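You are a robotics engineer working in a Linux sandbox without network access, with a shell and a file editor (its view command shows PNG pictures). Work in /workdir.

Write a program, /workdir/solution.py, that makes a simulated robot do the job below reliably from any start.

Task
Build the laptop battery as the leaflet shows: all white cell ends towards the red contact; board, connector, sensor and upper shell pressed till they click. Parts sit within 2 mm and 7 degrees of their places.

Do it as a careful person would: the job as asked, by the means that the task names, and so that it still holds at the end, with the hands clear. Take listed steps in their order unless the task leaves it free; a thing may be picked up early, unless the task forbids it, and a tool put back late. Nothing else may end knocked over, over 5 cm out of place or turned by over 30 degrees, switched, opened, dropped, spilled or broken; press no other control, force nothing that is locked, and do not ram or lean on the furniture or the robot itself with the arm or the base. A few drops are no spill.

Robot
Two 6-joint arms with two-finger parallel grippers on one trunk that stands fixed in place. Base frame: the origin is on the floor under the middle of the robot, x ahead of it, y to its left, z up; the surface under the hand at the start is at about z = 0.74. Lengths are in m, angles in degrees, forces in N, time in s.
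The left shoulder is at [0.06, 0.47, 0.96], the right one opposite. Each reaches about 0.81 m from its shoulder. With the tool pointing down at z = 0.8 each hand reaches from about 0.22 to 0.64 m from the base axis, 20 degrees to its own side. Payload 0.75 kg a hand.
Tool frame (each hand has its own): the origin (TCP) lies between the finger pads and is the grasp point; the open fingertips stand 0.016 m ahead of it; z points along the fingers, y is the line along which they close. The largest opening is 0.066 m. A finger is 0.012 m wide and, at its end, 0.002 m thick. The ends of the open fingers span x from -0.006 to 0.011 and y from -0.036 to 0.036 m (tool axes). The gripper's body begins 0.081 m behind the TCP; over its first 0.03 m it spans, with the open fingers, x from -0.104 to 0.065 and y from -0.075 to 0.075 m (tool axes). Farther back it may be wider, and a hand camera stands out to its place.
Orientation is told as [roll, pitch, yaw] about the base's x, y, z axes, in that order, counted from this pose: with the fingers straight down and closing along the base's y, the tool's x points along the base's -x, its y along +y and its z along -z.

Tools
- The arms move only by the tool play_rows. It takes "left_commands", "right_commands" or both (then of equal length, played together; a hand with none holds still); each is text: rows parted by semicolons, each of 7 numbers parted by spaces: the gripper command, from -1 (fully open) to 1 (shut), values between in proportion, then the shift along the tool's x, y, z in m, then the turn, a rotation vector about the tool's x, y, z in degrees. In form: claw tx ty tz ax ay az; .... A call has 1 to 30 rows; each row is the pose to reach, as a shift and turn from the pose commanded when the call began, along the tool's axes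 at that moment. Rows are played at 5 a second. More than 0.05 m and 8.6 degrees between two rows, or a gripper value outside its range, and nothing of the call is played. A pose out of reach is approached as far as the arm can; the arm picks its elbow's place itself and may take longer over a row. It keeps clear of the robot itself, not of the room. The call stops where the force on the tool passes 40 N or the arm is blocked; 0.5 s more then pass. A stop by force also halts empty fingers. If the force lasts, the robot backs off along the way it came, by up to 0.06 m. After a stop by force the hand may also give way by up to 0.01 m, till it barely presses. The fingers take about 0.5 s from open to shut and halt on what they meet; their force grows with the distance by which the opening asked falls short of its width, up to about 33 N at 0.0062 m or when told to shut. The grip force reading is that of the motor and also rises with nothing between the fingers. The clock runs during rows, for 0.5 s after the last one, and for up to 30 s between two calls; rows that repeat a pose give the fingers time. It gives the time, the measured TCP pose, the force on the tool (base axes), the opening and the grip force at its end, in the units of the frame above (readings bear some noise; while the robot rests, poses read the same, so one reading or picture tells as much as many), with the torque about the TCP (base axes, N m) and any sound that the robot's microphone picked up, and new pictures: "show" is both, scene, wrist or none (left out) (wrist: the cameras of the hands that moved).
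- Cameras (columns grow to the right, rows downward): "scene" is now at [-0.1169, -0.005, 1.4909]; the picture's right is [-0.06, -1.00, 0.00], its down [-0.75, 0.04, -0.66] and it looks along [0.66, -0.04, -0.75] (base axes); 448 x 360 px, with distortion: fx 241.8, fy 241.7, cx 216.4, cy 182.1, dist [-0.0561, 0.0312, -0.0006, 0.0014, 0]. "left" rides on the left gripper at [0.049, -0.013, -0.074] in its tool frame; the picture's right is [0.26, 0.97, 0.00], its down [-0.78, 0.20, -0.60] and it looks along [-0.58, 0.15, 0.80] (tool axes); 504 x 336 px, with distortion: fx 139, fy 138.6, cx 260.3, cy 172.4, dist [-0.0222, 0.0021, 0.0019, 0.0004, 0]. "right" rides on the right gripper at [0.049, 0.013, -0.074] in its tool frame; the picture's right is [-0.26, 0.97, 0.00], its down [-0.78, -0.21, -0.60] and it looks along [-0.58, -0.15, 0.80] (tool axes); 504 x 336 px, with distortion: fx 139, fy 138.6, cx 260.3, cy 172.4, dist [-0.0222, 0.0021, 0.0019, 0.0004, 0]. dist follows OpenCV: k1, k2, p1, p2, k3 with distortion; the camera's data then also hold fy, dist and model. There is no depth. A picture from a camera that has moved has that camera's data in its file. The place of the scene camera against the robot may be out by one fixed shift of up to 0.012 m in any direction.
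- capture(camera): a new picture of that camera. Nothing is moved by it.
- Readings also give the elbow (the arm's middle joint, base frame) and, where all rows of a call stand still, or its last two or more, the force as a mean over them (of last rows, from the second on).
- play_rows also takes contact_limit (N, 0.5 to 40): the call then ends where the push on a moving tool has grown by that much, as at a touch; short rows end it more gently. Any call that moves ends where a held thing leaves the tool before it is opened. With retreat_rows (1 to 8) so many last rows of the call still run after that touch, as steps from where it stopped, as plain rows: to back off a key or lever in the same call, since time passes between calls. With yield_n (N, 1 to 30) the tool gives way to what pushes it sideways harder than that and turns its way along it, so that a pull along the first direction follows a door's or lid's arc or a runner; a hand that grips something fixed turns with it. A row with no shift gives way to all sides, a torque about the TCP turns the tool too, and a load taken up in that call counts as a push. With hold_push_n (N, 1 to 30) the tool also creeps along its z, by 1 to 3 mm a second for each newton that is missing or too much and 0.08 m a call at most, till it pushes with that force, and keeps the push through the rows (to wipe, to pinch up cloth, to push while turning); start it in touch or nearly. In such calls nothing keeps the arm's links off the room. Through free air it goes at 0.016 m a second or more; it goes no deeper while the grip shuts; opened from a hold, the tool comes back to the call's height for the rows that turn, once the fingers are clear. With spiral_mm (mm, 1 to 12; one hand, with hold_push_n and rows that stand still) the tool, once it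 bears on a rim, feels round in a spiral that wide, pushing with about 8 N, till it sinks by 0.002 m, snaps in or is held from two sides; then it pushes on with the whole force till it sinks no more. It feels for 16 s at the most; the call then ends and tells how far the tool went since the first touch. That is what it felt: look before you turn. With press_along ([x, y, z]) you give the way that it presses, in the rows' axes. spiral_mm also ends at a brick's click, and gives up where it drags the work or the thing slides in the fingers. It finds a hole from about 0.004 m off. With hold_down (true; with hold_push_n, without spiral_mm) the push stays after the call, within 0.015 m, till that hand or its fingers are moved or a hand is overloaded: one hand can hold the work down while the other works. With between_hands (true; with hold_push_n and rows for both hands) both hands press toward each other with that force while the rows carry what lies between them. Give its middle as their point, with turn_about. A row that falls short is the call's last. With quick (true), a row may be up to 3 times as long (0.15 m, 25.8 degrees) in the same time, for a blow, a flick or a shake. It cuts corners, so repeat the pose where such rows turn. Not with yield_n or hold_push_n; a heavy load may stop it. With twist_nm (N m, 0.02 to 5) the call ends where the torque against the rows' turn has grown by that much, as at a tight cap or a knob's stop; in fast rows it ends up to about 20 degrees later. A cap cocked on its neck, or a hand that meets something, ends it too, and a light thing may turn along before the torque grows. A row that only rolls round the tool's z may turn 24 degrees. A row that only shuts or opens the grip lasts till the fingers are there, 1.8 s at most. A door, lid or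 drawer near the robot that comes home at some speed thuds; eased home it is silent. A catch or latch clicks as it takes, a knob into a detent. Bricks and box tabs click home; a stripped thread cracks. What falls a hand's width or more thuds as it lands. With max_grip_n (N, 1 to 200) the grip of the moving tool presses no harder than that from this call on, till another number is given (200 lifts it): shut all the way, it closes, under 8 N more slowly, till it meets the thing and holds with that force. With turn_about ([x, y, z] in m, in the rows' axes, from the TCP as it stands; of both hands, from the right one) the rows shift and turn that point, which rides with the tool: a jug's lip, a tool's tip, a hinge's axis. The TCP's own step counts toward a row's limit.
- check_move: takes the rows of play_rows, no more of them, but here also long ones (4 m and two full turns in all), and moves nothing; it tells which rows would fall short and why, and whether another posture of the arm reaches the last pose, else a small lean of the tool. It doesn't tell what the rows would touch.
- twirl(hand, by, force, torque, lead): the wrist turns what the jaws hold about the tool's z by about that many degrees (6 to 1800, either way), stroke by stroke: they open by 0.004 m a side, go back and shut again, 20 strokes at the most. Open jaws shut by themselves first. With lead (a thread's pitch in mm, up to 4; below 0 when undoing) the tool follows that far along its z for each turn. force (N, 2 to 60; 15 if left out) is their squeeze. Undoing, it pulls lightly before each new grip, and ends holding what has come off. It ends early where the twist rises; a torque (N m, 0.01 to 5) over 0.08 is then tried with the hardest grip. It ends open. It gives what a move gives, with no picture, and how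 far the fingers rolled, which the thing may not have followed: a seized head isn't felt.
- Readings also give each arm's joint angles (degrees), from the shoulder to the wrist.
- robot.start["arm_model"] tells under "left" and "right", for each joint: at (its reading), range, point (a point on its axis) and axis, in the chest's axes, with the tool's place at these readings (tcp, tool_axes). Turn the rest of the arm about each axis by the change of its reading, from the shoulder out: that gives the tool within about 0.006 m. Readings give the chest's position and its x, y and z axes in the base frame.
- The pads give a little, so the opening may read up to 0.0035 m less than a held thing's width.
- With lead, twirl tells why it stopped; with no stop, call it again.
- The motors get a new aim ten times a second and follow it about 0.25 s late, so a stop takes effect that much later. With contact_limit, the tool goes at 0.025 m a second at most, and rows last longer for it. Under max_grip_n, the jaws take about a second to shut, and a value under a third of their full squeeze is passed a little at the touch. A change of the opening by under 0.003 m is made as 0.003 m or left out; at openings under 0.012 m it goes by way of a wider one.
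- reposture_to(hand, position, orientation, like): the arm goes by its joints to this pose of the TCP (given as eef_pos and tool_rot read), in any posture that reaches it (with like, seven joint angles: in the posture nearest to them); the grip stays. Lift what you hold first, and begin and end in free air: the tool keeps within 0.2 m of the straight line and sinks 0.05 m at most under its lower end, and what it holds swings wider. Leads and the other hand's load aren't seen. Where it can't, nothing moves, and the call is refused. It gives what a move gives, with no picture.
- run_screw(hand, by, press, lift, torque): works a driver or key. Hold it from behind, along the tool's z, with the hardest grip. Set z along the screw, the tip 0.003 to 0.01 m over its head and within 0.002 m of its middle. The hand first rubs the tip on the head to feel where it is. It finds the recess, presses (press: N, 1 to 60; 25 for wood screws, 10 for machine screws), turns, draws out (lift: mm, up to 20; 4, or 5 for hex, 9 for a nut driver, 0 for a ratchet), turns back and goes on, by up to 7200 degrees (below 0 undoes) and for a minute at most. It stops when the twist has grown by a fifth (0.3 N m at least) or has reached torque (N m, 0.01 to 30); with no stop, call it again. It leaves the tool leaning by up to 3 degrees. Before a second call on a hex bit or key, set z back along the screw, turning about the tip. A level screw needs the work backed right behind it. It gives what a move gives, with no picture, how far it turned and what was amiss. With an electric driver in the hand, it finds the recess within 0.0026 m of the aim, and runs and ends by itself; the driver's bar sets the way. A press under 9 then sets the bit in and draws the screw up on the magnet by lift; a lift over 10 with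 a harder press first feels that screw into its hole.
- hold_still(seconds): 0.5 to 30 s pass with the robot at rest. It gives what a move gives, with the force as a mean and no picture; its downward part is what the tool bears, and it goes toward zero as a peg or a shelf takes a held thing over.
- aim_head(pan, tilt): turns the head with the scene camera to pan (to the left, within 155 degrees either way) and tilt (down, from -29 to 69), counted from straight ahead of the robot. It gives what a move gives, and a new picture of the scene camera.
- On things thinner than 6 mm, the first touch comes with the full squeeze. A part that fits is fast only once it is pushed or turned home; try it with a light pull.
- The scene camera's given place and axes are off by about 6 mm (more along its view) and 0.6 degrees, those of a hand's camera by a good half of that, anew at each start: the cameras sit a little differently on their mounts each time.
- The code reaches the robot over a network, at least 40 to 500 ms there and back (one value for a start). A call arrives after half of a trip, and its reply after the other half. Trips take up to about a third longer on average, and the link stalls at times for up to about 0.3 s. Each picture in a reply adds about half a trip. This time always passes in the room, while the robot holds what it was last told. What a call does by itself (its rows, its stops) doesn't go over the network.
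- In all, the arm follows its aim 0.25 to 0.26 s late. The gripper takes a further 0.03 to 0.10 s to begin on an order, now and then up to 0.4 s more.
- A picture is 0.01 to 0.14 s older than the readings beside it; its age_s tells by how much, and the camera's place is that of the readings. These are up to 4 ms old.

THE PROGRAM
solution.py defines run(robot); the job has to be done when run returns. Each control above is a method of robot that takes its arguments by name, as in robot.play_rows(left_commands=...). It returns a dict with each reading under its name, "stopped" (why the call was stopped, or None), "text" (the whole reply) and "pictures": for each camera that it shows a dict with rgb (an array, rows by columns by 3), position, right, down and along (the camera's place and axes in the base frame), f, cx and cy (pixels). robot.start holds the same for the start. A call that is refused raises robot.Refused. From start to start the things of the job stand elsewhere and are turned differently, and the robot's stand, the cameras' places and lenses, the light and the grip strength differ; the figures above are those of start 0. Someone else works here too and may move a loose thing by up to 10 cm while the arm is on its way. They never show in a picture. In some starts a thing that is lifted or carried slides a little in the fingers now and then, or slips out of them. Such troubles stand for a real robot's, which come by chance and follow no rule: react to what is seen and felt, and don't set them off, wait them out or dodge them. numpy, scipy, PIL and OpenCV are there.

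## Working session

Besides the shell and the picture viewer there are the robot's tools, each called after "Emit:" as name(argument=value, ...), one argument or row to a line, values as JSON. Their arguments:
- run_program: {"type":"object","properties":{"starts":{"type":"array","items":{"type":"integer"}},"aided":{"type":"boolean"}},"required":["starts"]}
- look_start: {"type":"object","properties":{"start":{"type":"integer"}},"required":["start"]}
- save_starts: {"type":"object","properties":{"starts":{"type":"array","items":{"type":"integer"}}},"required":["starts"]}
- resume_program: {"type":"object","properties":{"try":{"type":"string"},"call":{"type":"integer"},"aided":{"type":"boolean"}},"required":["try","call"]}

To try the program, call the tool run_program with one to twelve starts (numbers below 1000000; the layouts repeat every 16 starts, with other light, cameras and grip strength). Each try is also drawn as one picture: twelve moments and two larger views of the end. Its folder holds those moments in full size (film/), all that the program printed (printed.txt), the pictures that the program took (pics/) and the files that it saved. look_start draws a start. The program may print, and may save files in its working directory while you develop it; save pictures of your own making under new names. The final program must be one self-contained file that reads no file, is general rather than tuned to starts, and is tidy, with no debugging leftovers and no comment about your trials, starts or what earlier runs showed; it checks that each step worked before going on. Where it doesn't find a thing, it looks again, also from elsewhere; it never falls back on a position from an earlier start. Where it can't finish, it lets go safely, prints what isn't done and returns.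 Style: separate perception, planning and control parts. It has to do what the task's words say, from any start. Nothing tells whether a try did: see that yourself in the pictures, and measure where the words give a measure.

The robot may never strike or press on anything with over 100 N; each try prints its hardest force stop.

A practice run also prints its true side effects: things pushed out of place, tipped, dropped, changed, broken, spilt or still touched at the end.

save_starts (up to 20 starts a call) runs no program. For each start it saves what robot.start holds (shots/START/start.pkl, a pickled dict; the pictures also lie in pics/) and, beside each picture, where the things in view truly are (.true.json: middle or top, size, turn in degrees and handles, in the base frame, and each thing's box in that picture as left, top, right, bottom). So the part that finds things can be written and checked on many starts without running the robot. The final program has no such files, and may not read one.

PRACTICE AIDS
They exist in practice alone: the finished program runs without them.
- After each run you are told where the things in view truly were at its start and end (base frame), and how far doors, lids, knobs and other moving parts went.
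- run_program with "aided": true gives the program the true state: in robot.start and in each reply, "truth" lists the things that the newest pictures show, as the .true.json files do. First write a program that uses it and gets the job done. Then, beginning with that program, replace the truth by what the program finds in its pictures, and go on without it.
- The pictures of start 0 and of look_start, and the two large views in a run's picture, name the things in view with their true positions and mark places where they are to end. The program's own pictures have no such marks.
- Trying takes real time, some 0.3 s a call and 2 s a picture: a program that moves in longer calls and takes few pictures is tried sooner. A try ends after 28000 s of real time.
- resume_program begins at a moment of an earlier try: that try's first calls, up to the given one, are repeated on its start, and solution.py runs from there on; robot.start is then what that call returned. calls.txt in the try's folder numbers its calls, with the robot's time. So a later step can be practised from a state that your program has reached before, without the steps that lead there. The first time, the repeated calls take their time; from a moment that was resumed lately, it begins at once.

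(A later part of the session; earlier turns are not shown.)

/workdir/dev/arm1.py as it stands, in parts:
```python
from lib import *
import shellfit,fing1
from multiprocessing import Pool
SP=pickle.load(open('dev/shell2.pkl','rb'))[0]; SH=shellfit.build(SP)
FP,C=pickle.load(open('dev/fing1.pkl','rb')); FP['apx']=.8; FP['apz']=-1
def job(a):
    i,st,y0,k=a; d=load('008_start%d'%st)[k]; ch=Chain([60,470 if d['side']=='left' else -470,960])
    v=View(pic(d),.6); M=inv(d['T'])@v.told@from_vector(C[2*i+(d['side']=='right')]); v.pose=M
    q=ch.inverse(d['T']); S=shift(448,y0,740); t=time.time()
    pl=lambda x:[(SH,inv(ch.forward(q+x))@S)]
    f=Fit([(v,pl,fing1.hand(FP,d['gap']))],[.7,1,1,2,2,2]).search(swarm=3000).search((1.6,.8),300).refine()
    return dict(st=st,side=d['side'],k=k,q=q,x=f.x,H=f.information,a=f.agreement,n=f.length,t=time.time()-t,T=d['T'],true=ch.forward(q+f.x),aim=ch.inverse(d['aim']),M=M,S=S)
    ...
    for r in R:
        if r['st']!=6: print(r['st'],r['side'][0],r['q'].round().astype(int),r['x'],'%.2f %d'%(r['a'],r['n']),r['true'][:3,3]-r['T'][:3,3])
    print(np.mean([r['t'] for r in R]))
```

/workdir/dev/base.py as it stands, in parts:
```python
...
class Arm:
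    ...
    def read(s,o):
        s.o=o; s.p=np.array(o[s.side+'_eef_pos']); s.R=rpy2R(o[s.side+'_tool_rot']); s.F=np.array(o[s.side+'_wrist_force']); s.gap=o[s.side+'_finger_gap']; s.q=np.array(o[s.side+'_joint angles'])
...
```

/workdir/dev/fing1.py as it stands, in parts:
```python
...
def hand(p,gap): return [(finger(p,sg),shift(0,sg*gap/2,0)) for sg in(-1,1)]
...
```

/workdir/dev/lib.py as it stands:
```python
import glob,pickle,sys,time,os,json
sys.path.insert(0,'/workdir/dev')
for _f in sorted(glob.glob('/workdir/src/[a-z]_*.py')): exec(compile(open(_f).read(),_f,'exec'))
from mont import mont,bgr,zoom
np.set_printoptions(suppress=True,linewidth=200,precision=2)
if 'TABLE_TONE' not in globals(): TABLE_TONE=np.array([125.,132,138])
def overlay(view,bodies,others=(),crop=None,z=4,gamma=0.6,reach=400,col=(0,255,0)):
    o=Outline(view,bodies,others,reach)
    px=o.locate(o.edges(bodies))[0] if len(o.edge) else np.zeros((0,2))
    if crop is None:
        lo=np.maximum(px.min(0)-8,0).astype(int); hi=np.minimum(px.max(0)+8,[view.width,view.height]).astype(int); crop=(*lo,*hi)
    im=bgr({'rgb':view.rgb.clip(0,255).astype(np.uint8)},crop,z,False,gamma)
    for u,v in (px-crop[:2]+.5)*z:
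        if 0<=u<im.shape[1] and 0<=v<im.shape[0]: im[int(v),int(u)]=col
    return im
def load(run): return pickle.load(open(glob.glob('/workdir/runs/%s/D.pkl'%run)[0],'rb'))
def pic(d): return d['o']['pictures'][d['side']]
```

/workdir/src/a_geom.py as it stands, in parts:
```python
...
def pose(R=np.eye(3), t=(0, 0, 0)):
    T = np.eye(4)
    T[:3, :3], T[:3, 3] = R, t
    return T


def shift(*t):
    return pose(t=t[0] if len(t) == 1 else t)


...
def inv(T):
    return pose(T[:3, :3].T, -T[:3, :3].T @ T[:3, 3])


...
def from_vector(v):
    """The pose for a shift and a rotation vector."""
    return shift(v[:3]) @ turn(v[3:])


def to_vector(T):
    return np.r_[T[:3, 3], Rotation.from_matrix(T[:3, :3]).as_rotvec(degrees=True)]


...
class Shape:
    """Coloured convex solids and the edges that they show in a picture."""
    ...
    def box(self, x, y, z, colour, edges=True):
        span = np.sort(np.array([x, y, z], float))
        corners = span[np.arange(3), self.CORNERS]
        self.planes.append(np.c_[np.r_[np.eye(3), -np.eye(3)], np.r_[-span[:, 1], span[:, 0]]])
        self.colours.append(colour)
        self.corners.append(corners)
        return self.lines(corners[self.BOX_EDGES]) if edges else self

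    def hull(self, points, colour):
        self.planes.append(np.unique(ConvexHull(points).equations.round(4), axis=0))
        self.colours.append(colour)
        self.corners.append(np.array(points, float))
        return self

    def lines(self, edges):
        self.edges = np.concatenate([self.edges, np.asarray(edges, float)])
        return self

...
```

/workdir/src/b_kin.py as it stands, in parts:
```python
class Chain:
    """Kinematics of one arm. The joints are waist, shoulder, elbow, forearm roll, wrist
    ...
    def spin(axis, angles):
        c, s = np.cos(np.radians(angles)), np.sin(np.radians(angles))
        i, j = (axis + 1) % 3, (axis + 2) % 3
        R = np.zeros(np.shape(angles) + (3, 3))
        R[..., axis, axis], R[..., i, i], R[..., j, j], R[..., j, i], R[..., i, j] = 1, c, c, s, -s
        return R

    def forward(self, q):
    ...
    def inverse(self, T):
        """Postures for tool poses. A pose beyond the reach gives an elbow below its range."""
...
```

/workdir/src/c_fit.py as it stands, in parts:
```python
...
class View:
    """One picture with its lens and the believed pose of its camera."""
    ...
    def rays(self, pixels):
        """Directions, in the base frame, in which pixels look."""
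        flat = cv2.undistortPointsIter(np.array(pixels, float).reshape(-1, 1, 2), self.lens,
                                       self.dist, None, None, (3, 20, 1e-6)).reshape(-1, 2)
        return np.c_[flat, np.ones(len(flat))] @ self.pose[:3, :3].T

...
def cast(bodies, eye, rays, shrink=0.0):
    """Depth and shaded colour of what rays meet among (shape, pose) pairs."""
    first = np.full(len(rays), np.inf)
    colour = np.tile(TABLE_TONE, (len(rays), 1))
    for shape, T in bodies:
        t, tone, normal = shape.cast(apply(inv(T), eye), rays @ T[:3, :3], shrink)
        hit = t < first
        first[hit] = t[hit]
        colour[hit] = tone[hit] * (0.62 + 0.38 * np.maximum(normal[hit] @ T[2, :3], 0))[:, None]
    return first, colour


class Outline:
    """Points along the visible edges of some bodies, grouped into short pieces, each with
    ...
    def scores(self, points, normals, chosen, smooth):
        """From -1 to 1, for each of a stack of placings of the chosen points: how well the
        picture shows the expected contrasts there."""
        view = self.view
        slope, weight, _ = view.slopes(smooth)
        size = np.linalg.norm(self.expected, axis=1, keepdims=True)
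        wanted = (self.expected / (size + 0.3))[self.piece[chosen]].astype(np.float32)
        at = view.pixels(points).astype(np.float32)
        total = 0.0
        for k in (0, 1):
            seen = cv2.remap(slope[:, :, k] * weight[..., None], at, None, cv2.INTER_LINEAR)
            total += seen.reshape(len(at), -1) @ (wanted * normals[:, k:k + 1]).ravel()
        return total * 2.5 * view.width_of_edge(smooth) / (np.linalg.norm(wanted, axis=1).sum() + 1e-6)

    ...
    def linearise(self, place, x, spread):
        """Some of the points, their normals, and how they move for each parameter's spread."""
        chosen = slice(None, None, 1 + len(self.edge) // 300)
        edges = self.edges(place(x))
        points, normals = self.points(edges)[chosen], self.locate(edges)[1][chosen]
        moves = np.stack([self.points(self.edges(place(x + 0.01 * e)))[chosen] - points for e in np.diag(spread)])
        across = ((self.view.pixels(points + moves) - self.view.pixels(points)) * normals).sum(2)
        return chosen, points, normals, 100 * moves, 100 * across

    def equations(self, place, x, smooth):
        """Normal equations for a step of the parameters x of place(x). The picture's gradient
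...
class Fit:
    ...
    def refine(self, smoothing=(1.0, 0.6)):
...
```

View /workdir/v/a.png

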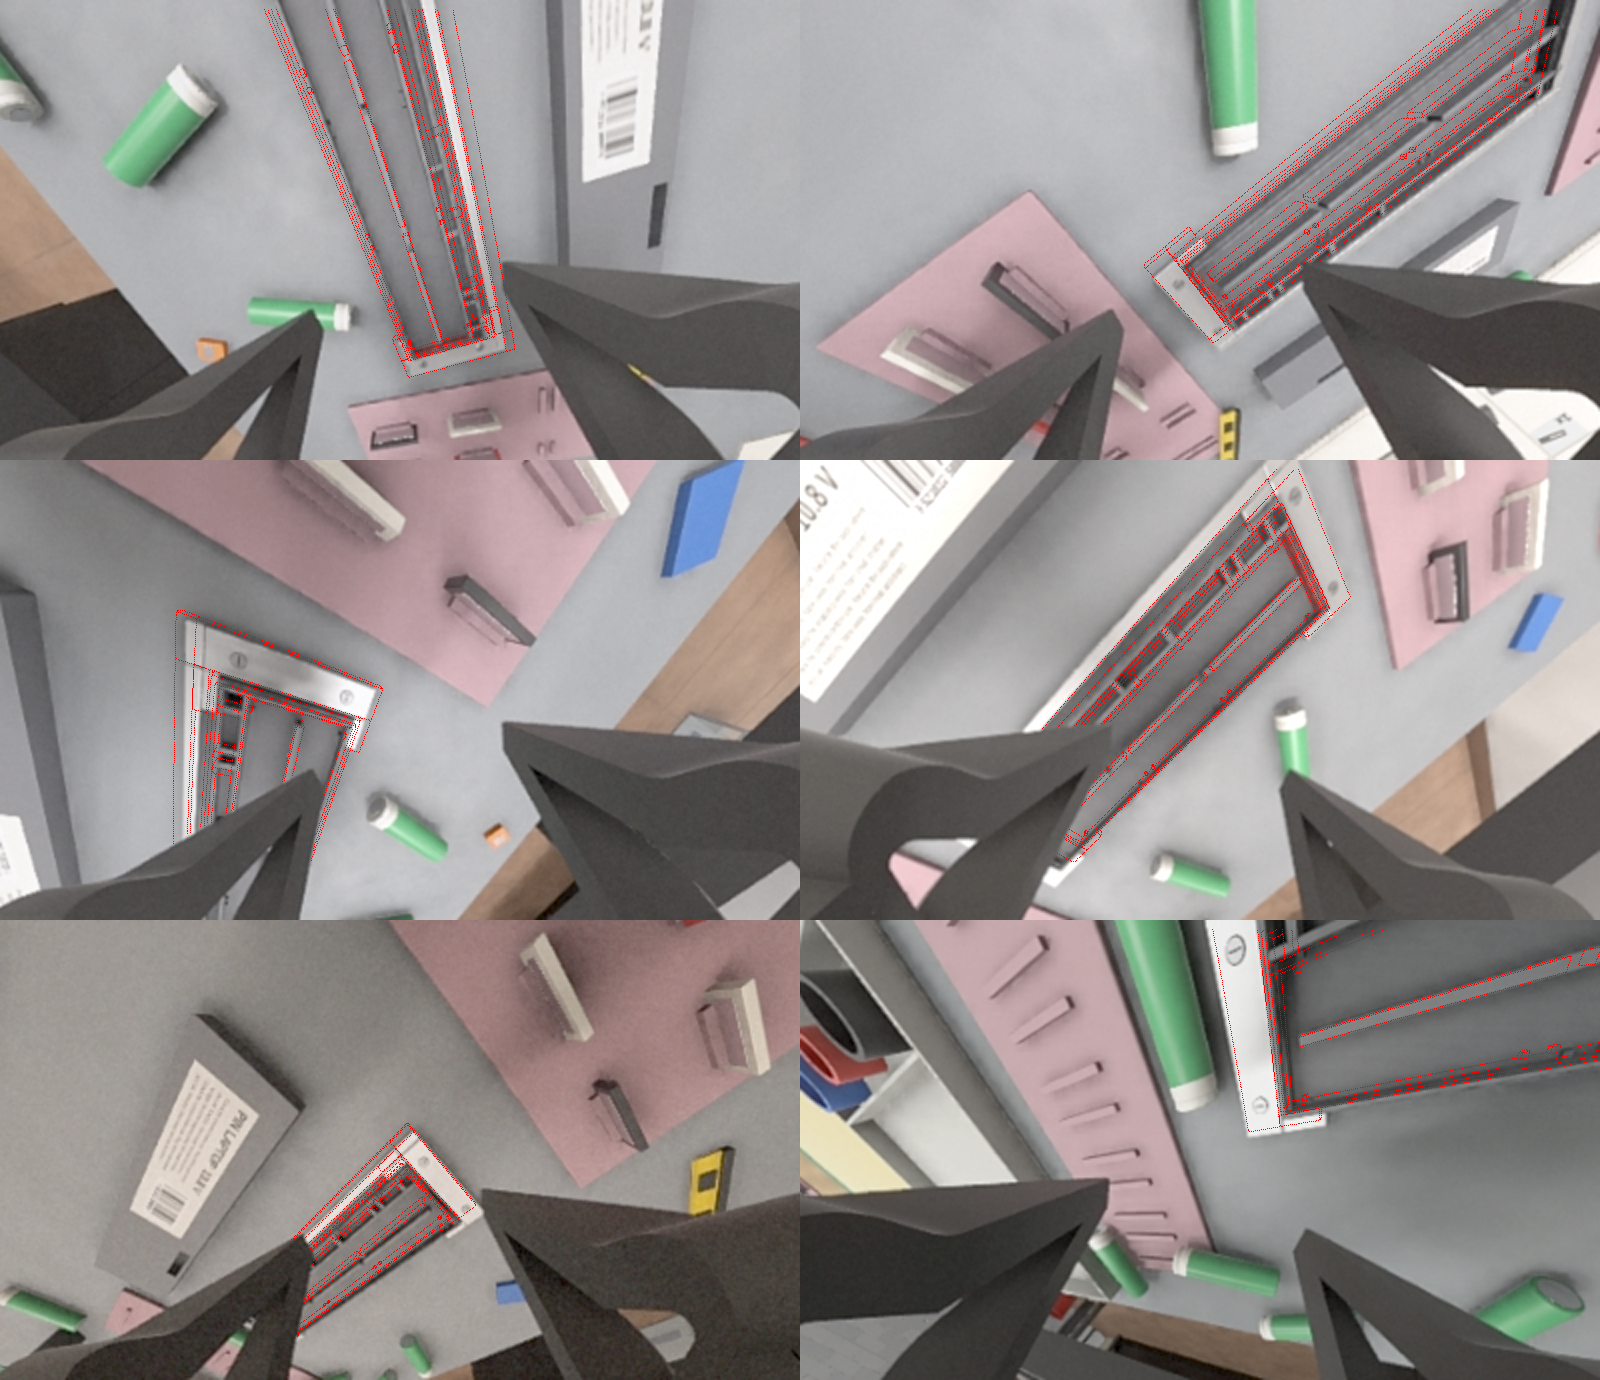

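```bash
cd /workdir; cat > /tmp/a.py <<'EOF'
from arm1 import *
from collections import defaultdict
poses=pickle.load(open('dev/shell2.pkl','rb'))[1]
D=load('006_start2'); D4=load('004_start2'); P=lambda k:D[k][1]['pictures']['right'] if k<100 else D4[k-100][1]['pictures']['right']
print(list(poses)); acc=defaultdict(list); S=shift(448,-90,740); tops=[]
for k in poses:
    if k in(6,7,10,12,112): continue
    v=View(P(k)); v.pose=inv(S)@poses[k]
    uv=np.stack(np.meshgrid(np.arange(100,420),np.arange(0,125)),-1).reshape(-1,2); r=v.rays(uv); e=v.pose[:3,3]
    t,c,n=SH.cast(e,r); tt=-e[2]/r[:,2]; hit=np.isfinite(t); p=e+r*np.where(hit,t,tt)[:,None]; n[~hit]=Z
    rgb=v.rgb[uv[:,1],uv[:,0]]; ax,ay=abs(p[:,0]),abs(p[:,1])
    tab=np.median(rgb[~hit&(ax>45)&(ax<70)&(ay<120)],0); top=n[:,2]>.5; sh=(ax<28.1)&(ay<112.1)&hit; inn=(ax<25)&(ay<109.1)
    cl={'floor':sh&top&(p[:,2]<3)&(p[:,0]<15),'pocketfloor':sh&top&(p[:,2]<3)&(p[:,0]>17),'ribtop':sh&top&(p[:,2]>10)&(ax<10)&(ay<105),'walltop':sh&top&(p[:,2]>10)&(p[:,0]>15)&inn,'liptop':sh&top&(p[:,2]>10)&~inn,'ledge':sh&top&(p[:,2]<9)&~inn,
     'inside_x':sh&inn&(abs(n[:,0])>.5)&(p[:,0]<17),'inside_y':sh&inn&(abs(n[:,1])>.5)&(p[:,0]<15)&(ay<106),'pocketside':sh&inn&~top&(p[:,0]>17.5),'outside':sh&~inn&~top&(p[:,2]<8.6),'lipside':sh&~inn&~top&(p[:,2]>8.7),
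     'nesttop':hit&~sh&top,'nestside':hit&~sh&~top,'gap':~hit&(p[:,0]>28)&(p[:,0]<34)&(ay<95),'front':~hit&(p[:,0]<-28)&(p[:,0]>-31)&(ay<95),'behind':~hit&(p[:,0]>39.5)&(p[:,0]<43)&(ay<120),'end':~hit&(ax<30)&(ay>128)&(ay<131),'red':sh&(c[:,0]>150),'black':sh&(c[:,0]<40),'nub':sh&top&(p[:,2]>4)&(p[:,2]<6)}
    for name,m in cl.items():
        if m.sum()>8: acc[name].append(np.median(rgb[m],0)/tab*130)
    xs,ys=np.meshgrid(np.arange(-45,50,.25),np.arange(135,-135,-.25)); 
for n,a in acc.items(): a=np.array(a); print(n,np.median(a,0).round(),a[:,1].round())
EOF
time dev/py /tmp/a.py
```

```text
[0, 1, 2, 3, 4, 5, 6, 7, 8, 9, 10, 11, 12, 105, 107, 109, 110, 111, 112, 113]
floor [113. 112. 113.] [129. 112. 128. 148. 173. 117.  96. 101. 126.  90.  84.  70.  68.  68. 113.]
pocketfloor [57. 57. 57.] [57. 66. 75. 63. 66. 21. 40. 49. 84. 57. 53. 39. 28. 16. 76.]
ribtop [137. 135. 136.] [166. 157. 175. 211. 220. 156. 121. 131. 152. 110. 106.  88.  96.  90. 135.]
walltop [121. 119. 119.] [134. 133. 148. 177. 210. 102. 100. 119. 137.  97. 103.  89.  76.  69. 121.]
liptop [113. 109. 109.] [109. 123. 152. 177. 223. 104.  86. 113. 127.  98.  97.  96.  68.  71. 118.]
ledge [89. 88. 89.] [ 83. 140. 210. 108.  51.  90. 108.  88.  83.  82.  52.  69. 114.]
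inside_x [52. 52. 52.] [ 64.  68.  82.  93. 112.  53.  43.  46.  52.  45.  42.  45.  42.  44.  53.]
inside_y [45. 45. 46.] [ 48.  46.  64.  91. 109.  32.  19.  50.  37.  32.  43.  37.]
pocketside [45. 45. 46.] [45. 52. 59. 57. 67. 30. 26. 47. 57. 35. 34. 28. 22. 26. 63.]
nesttop [206. 198. 192.] [155. 198. 334. 479. 426. 258. 163. 140. 240. 128. 172. 229. 130. 148. 219.]
nestside [86. 85. 83.] [ 96.  95. 104. 100. 129.  57.  54.  79.  85.  68.  66.  98.  64.  50.  94.]
gap [81. 81. 81.] [128. 117. 130. 136. 173.  20.  43.  71. 105.  70.  71.  27.  28.  91.]
end [104. 103. 101.] [109. 349.  47.  96. 158.  65.]
red [105.  38.  36.] [55. 34. 40. 88. 36. 32. 17. 48.]
nub [66. 66. 66.] [ 76.  74.  93.  90. 109.  66.  45.  59.  94.  63.  52.  55.  46.  42.  79.]
black [46. 45. 45.] [67. 94. 31. 20. 45.]
outside [80. 80. 80.] [116.  26.  85.  86.  73.  76.]
lipside [91. 90. 89.] [218.  38. 115.  92.  88.  83.]
front [90. 90. 90.] [109.  90.  96.  92.  90.  72.  78.]
behind [115. 115. 113.] [118. 117. 100. 127. 153.  91.  94. 113.]
real	0m3.576s
user	0m3.484s
sys	0m0.084s
```

```bash
cd /workdir; python3 - <<'EOF'
s=open('src/c_fit.py').read()
s=s.replace("(0.62 + 0.38 * np.maximum(normal[hit] @ T[2, :3], 0))","(0.45 + 0.55 * np.maximum(normal[hit] @ up @ T[:3, :3].T, 0))" if 0 else "(0.45 + 0.55 * np.maximum(normal[hit] @ T[2, :3], 0))")
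s=s.replace("(self.expected / (size + 0.3))","(self.expected / (size + 1.0))")
s=s.replace("        chosen = slice(None, None, 1 + len(self.edge) // 300)\n","        size = np.linalg.norm(self.expected, axis=1)[self.piece]\n        chosen = np.flatnonzero(size >= min(0.3, np.median(size)))\n        chosen = chosen[::1 + len(chosen) // 400]\n")
open('src/c_fit.py','w').write(s)
EOF
cat > src/b_models.py <<'EOF'
# ======================================================================================
# What the things look like. Every part has its origin in its middle and, when it is in
# place, the axes of the base frame. Tones are told against a table of TABLE_TONE.
# ======================================================================================

TABLE_TONE = np.array([130.0, 130.0, 130.0])
GREY, DARK, BLACK, METAL = (122, 121, 121), (58, 58, 58), (45, 44, 43), (200, 196, 190)
RED, WHITE = (200, 70, 65), (225, 215, 200)


def finger_shape(side):
    """One finger of a shut gripper in the tool frame; its inner face is toed in."""
    def inner(x, z):
        return x, side * (0.1 + 0.102 * (16 - z)), z

    def outer(x, z):
        return x, side * (1.5 + 0.44 * (16 - max(z, -38))), z

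    face = [(7.8, 16), (-2.1, 16), (-24.6, -45), (18.1, -38)]
    loop = [(19 + 6.8 * np.cos(a), -51.5 + 6.8 * np.sin(a)) for a in np.radians([-90, -60, -30, 0, 25, 50])]
    shape = Shape().box((-19, 17.3), (side * 6.8, side * 24.5), (-85, -57), BLACK, False)
    for corners in (face + [(-25.6, -57), (18.1, -57)], loop + [face[3], (0, -57)]):
        shape.hull([f(*corner) for corner in corners for f in (inner, outer)], BLACK)
    return shape.lines([(inner(*face[0]), inner(*face[1])), (inner(*face[1]), inner(*face[2])),
                        (inner(*face[0]), inner(*face[3])), (outer(*face[0]), outer(*face[3])),
                        (inner(*face[0]), outer(*face[0])), (inner(1, -0.8), inner(-17.6, -53.7)),
                        (inner(1, -0.8), inner(9, -42))])


FINGERS = {side: finger_shape(side) for side in (-1, 1)}


def fingers(tool, gap):
    return [(shape, tool @ shift(0, side * gap / 2, 0)) for side, shape in FINGERS.items()]


EOF
cat > dev/shell3.py <<'EOF'
from lib import *
P0=pickle.load(open('dev/shell2.pkl','rb'))[0]
for k in('sx','sy','sr','ox','oy'): P0.pop(k)
def build(p):
    s=Shape(); g=type('P',(),p); LIP=(112,)*3; LEDGE=(105,)*3
    s.box((-g.bx,g.w0),(-g.by,g.by),(0,g.zf),(108,)*3,False); s.box((g.w0,g.bx),(-g.by,g.by),(0,g.zf),(52,)*3,False)
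    s.box((g.bx,g.nx),(-g.by,g.by),(-1,0),(75,)*3,False)
    for k in(-1,1):
        s.box((k*g.lipx,k*g.bx),(-g.by,g.by),(0,g.ledge),LEDGE,False); s.box((-g.bx,g.bx),(k*g.lipy,k*g.by),(0,g.ledge),LEDGE,False)
        s.box((k*g.inx,k*g.lipx),(-g.lipy,g.lipy),(0,g.top),LIP,False); s.box((-g.lipx,g.lipx),(k*g.iny,k*g.lipy),(0,g.top),LIP,False)
    for x,y,z in((g.bx,g.by,(0,g.ledge)),(g.lipx,g.lipy,(g.ledge,g.top)),(g.inx,g.iny,(g.zf,g.top))): s.lines(Shape().box((-x,x),(-y,y),z,GREY).edges)
    s.box((g.w0,g.w1),(-g.iny,g.iny),(g.zf,g.zw),GREY)
    for a in 'ABCDEF': s.box((g.w1,g.inx),(p[a+'0'],p[a+'1']),(g.zf,g.zc),(110,)*3)
    for k in(-1,0,1):
        s.box((g.r0,g.r1),(k*g.pitch-g.pitch/2+g.gap,k*g.pitch+g.pitch/2-g.gap),(g.zf,g.zr),(135,)*3)
        for e in(-1,1):
            y=k*g.pitch+e*(g.pitch/2-g.gap)
            s.box((-g.inx,-g.inx+g.nubd),(y,y-e*g.nub),(g.zf,g.zn),(70,)*3); s.box((g.w0-g.nubd,g.w0),(y,y-e*g.nub),(g.zf,g.zn),(70,)*3)
    s.box((-g.inx,g.w0),(-g.iny,-g.strip),(g.zf,g.zs),RED); s.box((-g.inx,g.w0),(g.iny,g.strip),(g.zf,g.zs),DARK)
    for k in(-1,1):
        s.box((-g.nx,g.nx),(k*g.nyi,k*g.ny),(0,g.nz),METAL)
        for e in(-1,1): s.box((e*g.nxi,e*g.nx),(k*g.tab,k*g.nyi),(0,g.nz),METAL)
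        s.box((g.nx,g.nb),(k*g.nyi,k*g.ny),(0,g.nz),METAL)
    s.box((g.nx,g.nb),(-g.nyi,g.nyi),(0,g.nz),METAL)
    return s
EOF
python3 - <<'EOF'
s=open('/workdir/dev/arm1.py').read()
s=s.replace("import shellfit,fing1","import shell3,fing1").replace("SP=pickle.load(open('dev/shell2.pkl','rb'))[0]; SH=shellfit.build(SP)","SH=shell3.build(shell3.P0)")
s=s.replace("v.pose=M\n","v.pose=d['T']@M\n").replace("inv(ch.forward(q+x))@S)]","d['T']@inv(ch.forward(q+x))@S)]").replace("fing1.hand(FP,d['gap'])","fingers(d['T'],d['gap'])").replace("if r['st']!=6:","if r['st']==1:")
open('/workdir/dev/arm1.py','w').write(s)
EOF
time dev/py dev/arm1.py
```

```text
1 r [ 51  61  30   2  83 144] [ 0.1 -0.1 -0.3  0.9 -1.   1.7] 0.33 3597 [-0.1  6.4  3.4]
1 r [50 57 40 -2 80  2] [ 0.1 -0.6  0.7  1.2 -1.5  1.3] 0.32 2819 [-1.2  6.3  3.3]
1 r [49 36 88  0 39 66] [ 0.7 -1.1  1.1  0.6 -2.1  1.6] 0.43 3454 [-4.   6.9  6.6]
1 r [ 47  65  32   7  99 -83] [ 0.2 -0.5  0.9  0.6 -1.5  1.7] 0.36 1936 [-1.3  5.2 -0. ]
1 r [ 49  50  59  -3  57 121] [ 0.3 -0.4  0.2  0.8 -1.4  1.4] 0.38 3369 [-1.6  7.2  4. ]
1 r [ 48  46  71  -7  40 140] [ 0.6 -0.5  0.4  0.2 -1.4  1.9] 0.38 3722 [-2.9  7.8  4.8]
1 r [ 45  35  91   7  20 -50] [ 0.5 -0.9  1.5  1.6 -2.9  0.2] 0.41 2275 [-2.7  4.4  5.1]
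1 r [ 52  43  67  -6  68 -77] [ 0.2 -0.5  0.4  0.9 -1.5  1.1] 0.31 1925 [-1.1  6.2  2.8]
1 r [ 52  43  74   4  37 101] [ 0.9 -1.1  1.6 -1.  -3.   2.9] 0.37 4279 [-4.1  6.8  5.9]
1 r [38 61 39 26 77 31] [ 0.4 -1.2  2.2  0.2 -2.5  1.9] 0.38 3910 [-1.   4.5  1.2]
1 r [ 52  60  38   4  80 117] [ 0.3 -0.8  1.   0.8 -1.9  1.5] 0.37 3847 [-1.5  6.9  3.6]
1 r [52 60 35 -8 92 62] [ 0.3 -1.1  1.3  0.8 -2.   1.6] 0.43 4954 [-1.9  6.7  3. ]
1 r [ 56  36  91 -31  37 -71] [ 0.4 -0.9  1.   0.9 -2.4  1.2] 0.31 2310 [-5.6  7.7  4. ]
1 r [ 55  46  68 -10  44 130] [ 0.4 -0.8  0.7  1.  -1.9  1.3] 0.39 4142 [-3.9  7.8  6.3]
1 l [ -41   42   73    3   63 -113] [ 0.5 -0.1 -0.2 -2.7 -0.4  2.1] 0.39 3259 [-0.6 -4.3  1.8]
1 l [-48  45  61   0  72  48] [ 0.6 -0.7  1.  -2.7 -1.9  2. ] 0.31 3773 [ 0.1 -4.2  2.2]
1 l [ -43   45   67  -15   63 -161] [ 0.6 -0.7  1.  -2.9 -1.7  2.4] 0.39 3658 [ 1.3 -3.9  4.1]
1 l [-40  40  80  -3  59   7] [ 0.8 -0.6  0.5 -3.  -0.9  2.4] 0.32 2865 [ 0.3 -3.   3.4]
1 l [-49  52  60  18  95   4] [ 0.5 -0.9  0.9 -2.7 -1.3  2. ] 0.32 3889 [-3.4 -3.5 -0.1]
1 l [-35  43  68 -13  83 -57] [ 0.5 -0.9  1.3 -2.4 -1.8  2.1] 0.32 4578 [-0.1 -4.3  3. ]
1 l [-32  53  54 -14  87  29] [ 0.9 -0.6  1.1 -2.9 -1.4  2.5] 0.31 2647 [ 1.5 -2.6  2.2]
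1 l [ -50   46   62   23   79 -138] [ 0.5 -0.1 -0.2 -2.9 -0.6  2.3] 0.45 2887 [-2.5 -4.1 -1.8]
1 l [ -46   26  103   43   38 -143] [ 0.2 -0.3  0.2 -2.8 -0.7  2.1] 0.37 2475 [-3.9 -2.  -1.1]
1 l [ -39   51   58   -8   73 -112] [ 0.5 -0.5  0.7 -2.5 -1.2  1.9] 0.51 4016 [-0.3 -4.6  2.9]
1 l [-44  46  63   6  93 -65] [ 0.8 -0.6  0.5 -3.  -1.   2.8] 0.35 3760 [-1.7 -3.6  1. ]
1 l [-33  32  90 -25  52 -92] [ 1.   0.2 -0.9 -2.8  0.7  1.8] 0.35 3510 [ 5.2 -2.   5.4]
1 l [-35  41  69  -2  79 -88] [ 0.6 -0.1 -0.1 -2.7 -0.5  2.1] 0.36 2752 [-0.  -4.5  1.6]
1 l [-37  39  79 -13  54 135] [ 0.7 -0.8  1.3 -3.  -2.1  2.7] 0.33 3335 [ 1.7 -2.2  2.9]
0.6889658541906447
real	0m29.996s
user	0m55.463s
sys	0m3.308s
```

```bash
cd /workdir; cat > dev/shell4.py <<'EOF'
from arm1 import *
import copy
R=pickle.load(open('dev/arm1.pkl','rb')); P0={k:float(v) for k,v in shell3.P0.items()}; N=list(P0); p0=np.array(list(P0.values()))
E0=shell3.build(P0).edges; dE=np.array([(shell3.build({**P0,n:P0[n]+.01}).edges-E0)*100 for n in N])
def job3(a):
    i,dp,x=a; r=R[i]; d=load('008_start%d'%r['st'])[r['k']]; v=View(pic(d),.6); v.pose=d['T']@r['M']; ch=Chain([60,470 if d['side']=='left' else -470,960])
    base=shell3.build(dict(zip(N,p0+dp))); H=fingers(d['T'],66)
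    pl=lambda x:[(base,d['T']@inv(ch.forward(r['q']+x))@r['S'])]
    f=Fit([(v,pl,H)],[1.5,2,2,4,4,4],x).refine((.6,)); x=f.x
    def pl2(y):
        s=copy.copy(base); s.edges=base.edges+np.tensordot(y[6:],dE,1); return [(s,pl(x+y[:6])[0][1])]
    y=np.zeros(6+len(N)); h,g=Outline(v,pl2(y),H).equations(pl2,y,.6); A=np.linalg.inv(h[:6,:6]+np.eye(6)*.1)
    return x,h[6:,6:]-h[6:,:6]@A@h[:6,6:],g[6:]-h[6:,:6]@A@g[:6],f.information,f.agreement
if __name__=='__main__':
    dp=np.zeros(len(N)); xs=[r['x'] for r in R]; pr=np.array([1e7 if n in('pitch','bx','by') else 20 for n in N]); tgt=np.array([70-P0[n] if n=='pitch' else 0 for n in N])
    with Pool(2) as pool:
      for it in range(5):
        o=pool.map(job3,[(i,dp,xs[i]) for i in range(len(R))]); xs=[a[0] for a in o]
        H=sum(a[1] for a in o)+np.diag(pr); st=np.linalg.solve(H,sum(a[2] for a in o)-pr*(dp-tgt)); dp+=st*1.3; print(it,abs(st).max(),np.mean([a[4] for a in o]))
    p=dict(zip(N,p0+dp)); print({k:round(float(v),2) for k,v in p.items()})
    for r,a in zip(R,o): r.update(x=a[0],H=a[3],a=a[4]); r['true']=Chain([60,470 if r['side']=='left' else -470,960]).forward(r['q']+r['x'])
    pickle.dump((p,R),open('dev/shell4.pkl','wb'))
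EOF
time dev/py dev/shell4.py
```

```text
0 0.9115633008567504 0.3726801177022198
1 0.2590844019256825 0.38491970683224186
2 0.1351253237811751 0.3841228486401924
3 0.10082022228401076 0.38458540099632077
4 0.08217769850985729 0.3839606158978004
{'zf': 2.07, 'ledge': 8.95, 'lipx': 26.66, 'lipy': 110.65, 'inx': 25.03, 'iny': 109.11, 'w0': 15.74, 'w1': 17.98, 'zw': 10.96, 'r0': -6.09, 'r1': -3.13, 'zr': 10.54, 'pitch': 70.0, 'gap': 2.34, 'nub': 1.53, 'nubd': 1.8, 'zn': 3.97, 'strip': 107.57, 'zs': 8.24, 'A0': -102.21, 'A1': -99.44, 'B0': -82.75, 'B1': -79.93, 'C0': -75.16, 'C1': -72.39, 'D0': -37.7, 'D1': -33.98, 'E0': -2.08, 'E1': 0.6, 'F0': 101.46, 'F1': 104.23, 'zc': 9.66, 'nz': 4.25, 'nx': 34.16, 'nxi': 28.87, 'ny': 128.01, 'nyi': 112.98, 'tab': 96.31, 'nb': 39.54, 'bx': 28.0, 'by': 112.0, 'top': 11.17}
real	0m53.406s
user	1m40.201s
sys	0m4.544s
```

```bash
cd /workdir; cat > dev/arm3.py <<'EOF'
from lib import *
from scipy.optimize import least_squares
p,R=pickle.load(open('dev/shell4.pkl','rb'))
def model(r,ch,y,mode):
    q=r['q']; dq=y[:6].copy(); s=np.sign(r['aim']-q-[0,-.5,-.45,0,0,.15])
    T=ch.forward(q); wr=T[:3,3]-200*T[:3,2]; com=T[:3,3]-120*T[:3,2]
    rad=np.array([np.cos(np.radians(q[0])),np.sin(np.radians(q[0])),0]); el=ch.spin(1,q[1])@ch.UPPER
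    tau=np.array([(com-ch.shoulder)@rad/500,((com-ch.shoulder)@rad-el[0])/300,(com-wr)@rad/80])
    if 'g' in mode: dq[[1,2,4]]+=y[6:9]*(tau-[1,1,0])
    if 'b' in mode: dq+=y[9:15]*s
    T=ch.forward(q+dq)
    if 'c' in mode: T=T@from_vector(y[15:21])
    if 's' in mode: T=shift(y[21:24])@T
    return T
for mode in ('','c','s','cg','cgb','cgs'):
  print('mode',mode)
  for key in sorted({(r['st'],r['side']) for r in R}):
    G=[r for r in R if (r['st'],r['side'])==key]; ch=Chain([60,470 if key[1]=='left' else -470,960])
    Ls=[np.linalg.cholesky(np.linalg.inv(np.linalg.inv(r['H']+np.eye(6)*.01)*4+np.eye(6)*.02**2)).T for r in G]
    def res(y): return np.r_[np.concatenate([L@(ch.inverse(model(r,ch,y,mode))-r['q']-r['x']) for r,L in zip(G,Ls)]),y*np.r_[[.3]*15,[1,1,1,3,3,3],[.5]*3]]
    s=least_squares(res,np.zeros(24),loss='soft_l1',f_scale=2); y=s.x
    E=np.array([np.r_[(r['true']-model(r,ch,y,mode))[:3,3],to_vector(r['true']@inv(model(r,ch,y,mode)))[3:]] for r in G])
    print(key[0],key[1][0],'%4.0f'%s.cost,y[:6].round(1),*[y[a:b].round(1) for m,a,b in(('g',6,9),('b',9,15),('c',15,21),('s',21,24)) if m in mode],'mad',(1.5*np.median(abs(E),0)).round(2))
EOF
time dev/py dev/arm3.py
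```

```text
mode 
1 l  124 [ 0.5 -0.8  1.1 -2.5 -1.7  2.1] mad [0.71 1.07 0.44 0.26 0.34 0.15]
1 r  161 [ 0.7 -0.7  1.  -0.2 -2.   2.3] mad [1.04 1.89 0.48 0.66 0.48 0.21]
6 l   78 [ 0.1 -0.5  1.  -0.7 -1.4 -0.4] mad [0.52 1.02 0.89 0.32 0.17 0.18]
6 r  100 [-1.4  0.4 -0.8  2.6  2.6 -2.4] mad [1.31 0.95 0.71 0.19 0.65 0.08]
8 l   47 [ 0.3  0.1 -0.2 -0.7  0.6  1. ] mad [1.05 0.53 0.49 0.24 0.72 0.08]
8 r  146 [-1.3 -1.1  1.6  5.5 -2.   0.3] mad [0.98 1.29 0.75 0.56 0.41 0.17]
mode c
1 l   62 [ 0.5 -0.6  0.8 -2.5 -1.5  2. ] [ 1.4  0.4 -0.7 -0.1 -0.4  0. ] mad [0.86 1.43 0.74 0.54 0.55 0.05]
1 r  125 [ 0.7 -0.8  1.  -0.2 -1.9  2.2] [ 0.9 -0.1  0.6 -0.3 -0.1  0. ] mad [0.77 1.53 0.57 0.65 0.51 0.19]
6 l   60 [ 0.1 -0.5  0.9 -0.7 -1.4 -0.4] [ 0.7  0.3 -0.1  0.2 -0.3 -0. ] mad [0.74 0.63 0.79 0.27 0.23 0.14]
6 r   46 [-1.5  0.3 -0.8  2.7  2.7 -2.4] [ 0.7  0.7  0.4 -0.  -0.4 -0. ] mad [1.27 0.42 0.45 0.25 0.81 0.12]
8 l   24 [ 0.3 -0.1 -0.1 -0.7  0.5  1. ] [ 0.7 -0.4  0.4 -0.1 -0.3  0. ] mad [1.03 0.57 0.32 0.19 0.84 0.1 ]
8 r  107 [-1.3 -0.8  1.3  5.4 -1.9  0.4] [ 1.1  0.1 -1.3 -0.2 -0.4  0. ] mad [0.83 1.03 0.73 0.52 0.41 0.14]
mode s
1 l   86 [ 0.7 -0.3  0.1 -2.3 -1.6  2.2] [-5.6  0.5 -0.3] mad [1.33 0.79 0.34 0.12 0.84 0.1 ]
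1 r   74 [ 0.2 -0.2 -0.2 -0.3 -2.1  1.8] [-7.7 -1.2 -1.3] mad [1.41 1.11 1.12 0.2  0.96 0.07]
6 l   44 [ 0.2 -0.   0.4 -0.7 -1.5 -0.3] [-2.7  0.6  1.4] mad [0.45 0.98 0.39 0.23 0.3  0.18]
6 r   65 [-0.8 -0.5  0.   2.9  2.9 -1.8] [ 8.4 -2.7 -4.2] mad [0.81 0.61 0.28 0.15 0.25 0.08]
8 l   43 [ 0.2 -0.1 -0.1 -0.8  0.7  1. ] [ 1.9  0.8 -0.7] mad [0.79 0.63 0.61 0.28 0.55 0.08]
8 r   50 [-1.5 -0.3 -0.1  5.3 -2.   0.1] [-7.7 -4.2 -1. ] mad [1.21 0.67 0.69 0.25 0.79 0.14]
mode cg
1 l   49 [ 0.5 -0.5  0.8 -2.5 -1.5  2. ] [ 0.4  0.2 -0.4] [ 1.2  0.4 -1.3 -0.  -0.4  0. ] mad [0.97 1.16 0.49 0.55 0.59 0.05]
1 r   70 [ 0.7 -0.6  1.1 -0.2 -2.   2.2] [ 0.2  0.5 -1.3] [ 0.8 -0.  -1.9 -0.4 -0.1  0. ] mad [0.78 0.99 0.75 0.53 0.46 0.11]
6 l   30 [ 0.1 -0.3  0.9 -0.8 -1.4 -0.3] [ 0.8 -0.1 -0.4] [ 0.9  0.6 -1.1  0.2 -0.3 -0. ] mad [0.7  0.51 0.35 0.32 0.39 0.08]
6 r   46 [-1.5  0.3 -0.9  2.7  2.8 -2.4] [ 0.  -0.4  0.2] [ 0.7  0.7  0.5 -0.  -0.4 -0. ] mad [1.24 0.4  0.37 0.27 0.79 0.11]
8 l   22 [ 0.3 -0.  -0.1 -0.7  0.6  1. ] [-0.  -0.4  0.1] [ 0.6 -0.4  0.4 -0.1 -0.3  0. ] mad [1.04 0.55 0.47 0.17 0.75 0.11]
8 r   83 [-1.3 -0.8  1.5  5.5 -2.   0.3] [ 0.1  1.3 -0.9] [ 1.2  0.1 -2.2 -0.1 -0.3  0. ] mad [0.86 0.52 0.36 0.43 0.44 0.09]
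mode cgb
1 l   46 [ 0.5 -0.7  0.5 -2.5 -0.8  2. ] [ 0.4  0.4 -0.4] [-0.   0.   0.5 -0.1  0.8  0. ] [ 1.2  0.3 -0.7 -0.1 -0.4  0. ] mad [0.79 1.04 0.49 0.55 0.53 0.08]
1 r   64 [ 0.7 -0.6  0.5 -0.2 -1.   2.2] [ 0.4  0.4 -1.3] [ 0.   0.   0.5 -0.   1.  -0.1] [ 0.8 -0.1 -2.3 -0.4 -0.1  0. ] mad [0.73 0.9  0.55 0.48 0.55 0.15]
6 l   26 [ 0.1 -0.2  0.4 -0.8 -0.7 -0.3] [ 0.6 -0.1 -0.4] [ 0.  -0.1  0.4 -0.   0.7  0. ] [ 0.8  0.6 -1.1  0.2 -0.3 -0. ] mad [0.74 0.53 0.41 0.31 0.39 0.07]
6 r   43 [-1.5  0.4 -0.4  2.8  1.4 -2.4] [-0.1 -0.3  0.2] [ 0.   0.  -0.4  0.  -1.4  0.1] [ 0.8  0.7  0.4  0.  -0.4 -0. ] mad [1.25 0.41 0.28 0.32 0.76 0.12]
8 l   22 [ 0.3 -0.  -0.1 -0.7  0.6  1. ] [ 0.1 -0.5  0.1] [ 0.   0.  -0.1 -0.   0.  -0. ] [ 0.6 -0.4  0.3 -0.1 -0.3  0. ] mad [1.03 0.54 0.51 0.16 0.71 0.11]
8 r   68 [-1.3 -0.9  0.9  5.6 -2.2  0.2] [-0.3  2.3 -0.9] [ 0.  -0.2  0.9 -0.1  0.   0.1] [ 1.2  0.  -1.3 -0.1 -0.2  0. ] mad [0.79 0.4  0.42 0.35 0.3  0.12]
mode cgs
1 l   26 [ 0.7 -0.2  0.1 -2.3 -1.5  2.1] [-0.3  0.4 -0.1] [ 1.1  0.3 -0.6 -0.1 -0.3  0. ] [-4.7  0.7 -0.6] mad [1.19 0.61 0.47 0.27 0.83 0.07]
1 r   33 [ 0.3  0.1 -0.2 -0.3 -2.2  1.8] [ 0.  -0.5 -0.2] [ 0.9  0.3 -0.7 -0.1 -0.2  0. ] [-6.7 -1.2  1.2] mad [1.12 0.6  0.57 0.35 0.89 0.11]
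6 l   14 [ 0.3  0.2  0.4 -0.7 -1.5 -0.2] [ 0.2 -0.1  0. ] [ 0.7  0.6  0.1  0.2 -0.3 -0. ] [-2.6  0.4  3.2] mad [0.55 0.36 0.29 0.26 0.28 0.12]
6 r   22 [-0.8 -0.3 -0.1  2.9  2.8 -1.8] [ 0.5 -0.7 -0.1] [ 0.6  0.5  0.4 -0.1 -0.3 -0. ] [ 7.8 -3.2 -1.5] mad [0.52 0.23 0.18 0.18 0.33 0.1 ]
8 l   16 [ 0.1  0.  -0.  -0.8  0.6  0.9] [-0.  -0.6  0.1] [ 0.6 -0.3  0.3 -0.  -0.3  0. ] [2.6 1.5 0.8] mad [0.64 0.29 0.45 0.17 0.51 0.05]
8 r   24 [-1.6 -0.  -0.3  5.3 -1.9  0. ] [-0.1 -0.3 -0.2] [ 1.  -0.1 -1.  -0.2 -0.2  0. ] [-7.9 -3.   0.1] mad [0.83 0.28 0.57 0.2  0.5  0.13]
real	0m23.552s
user	0m23.488s
sys	0m0.047s
```

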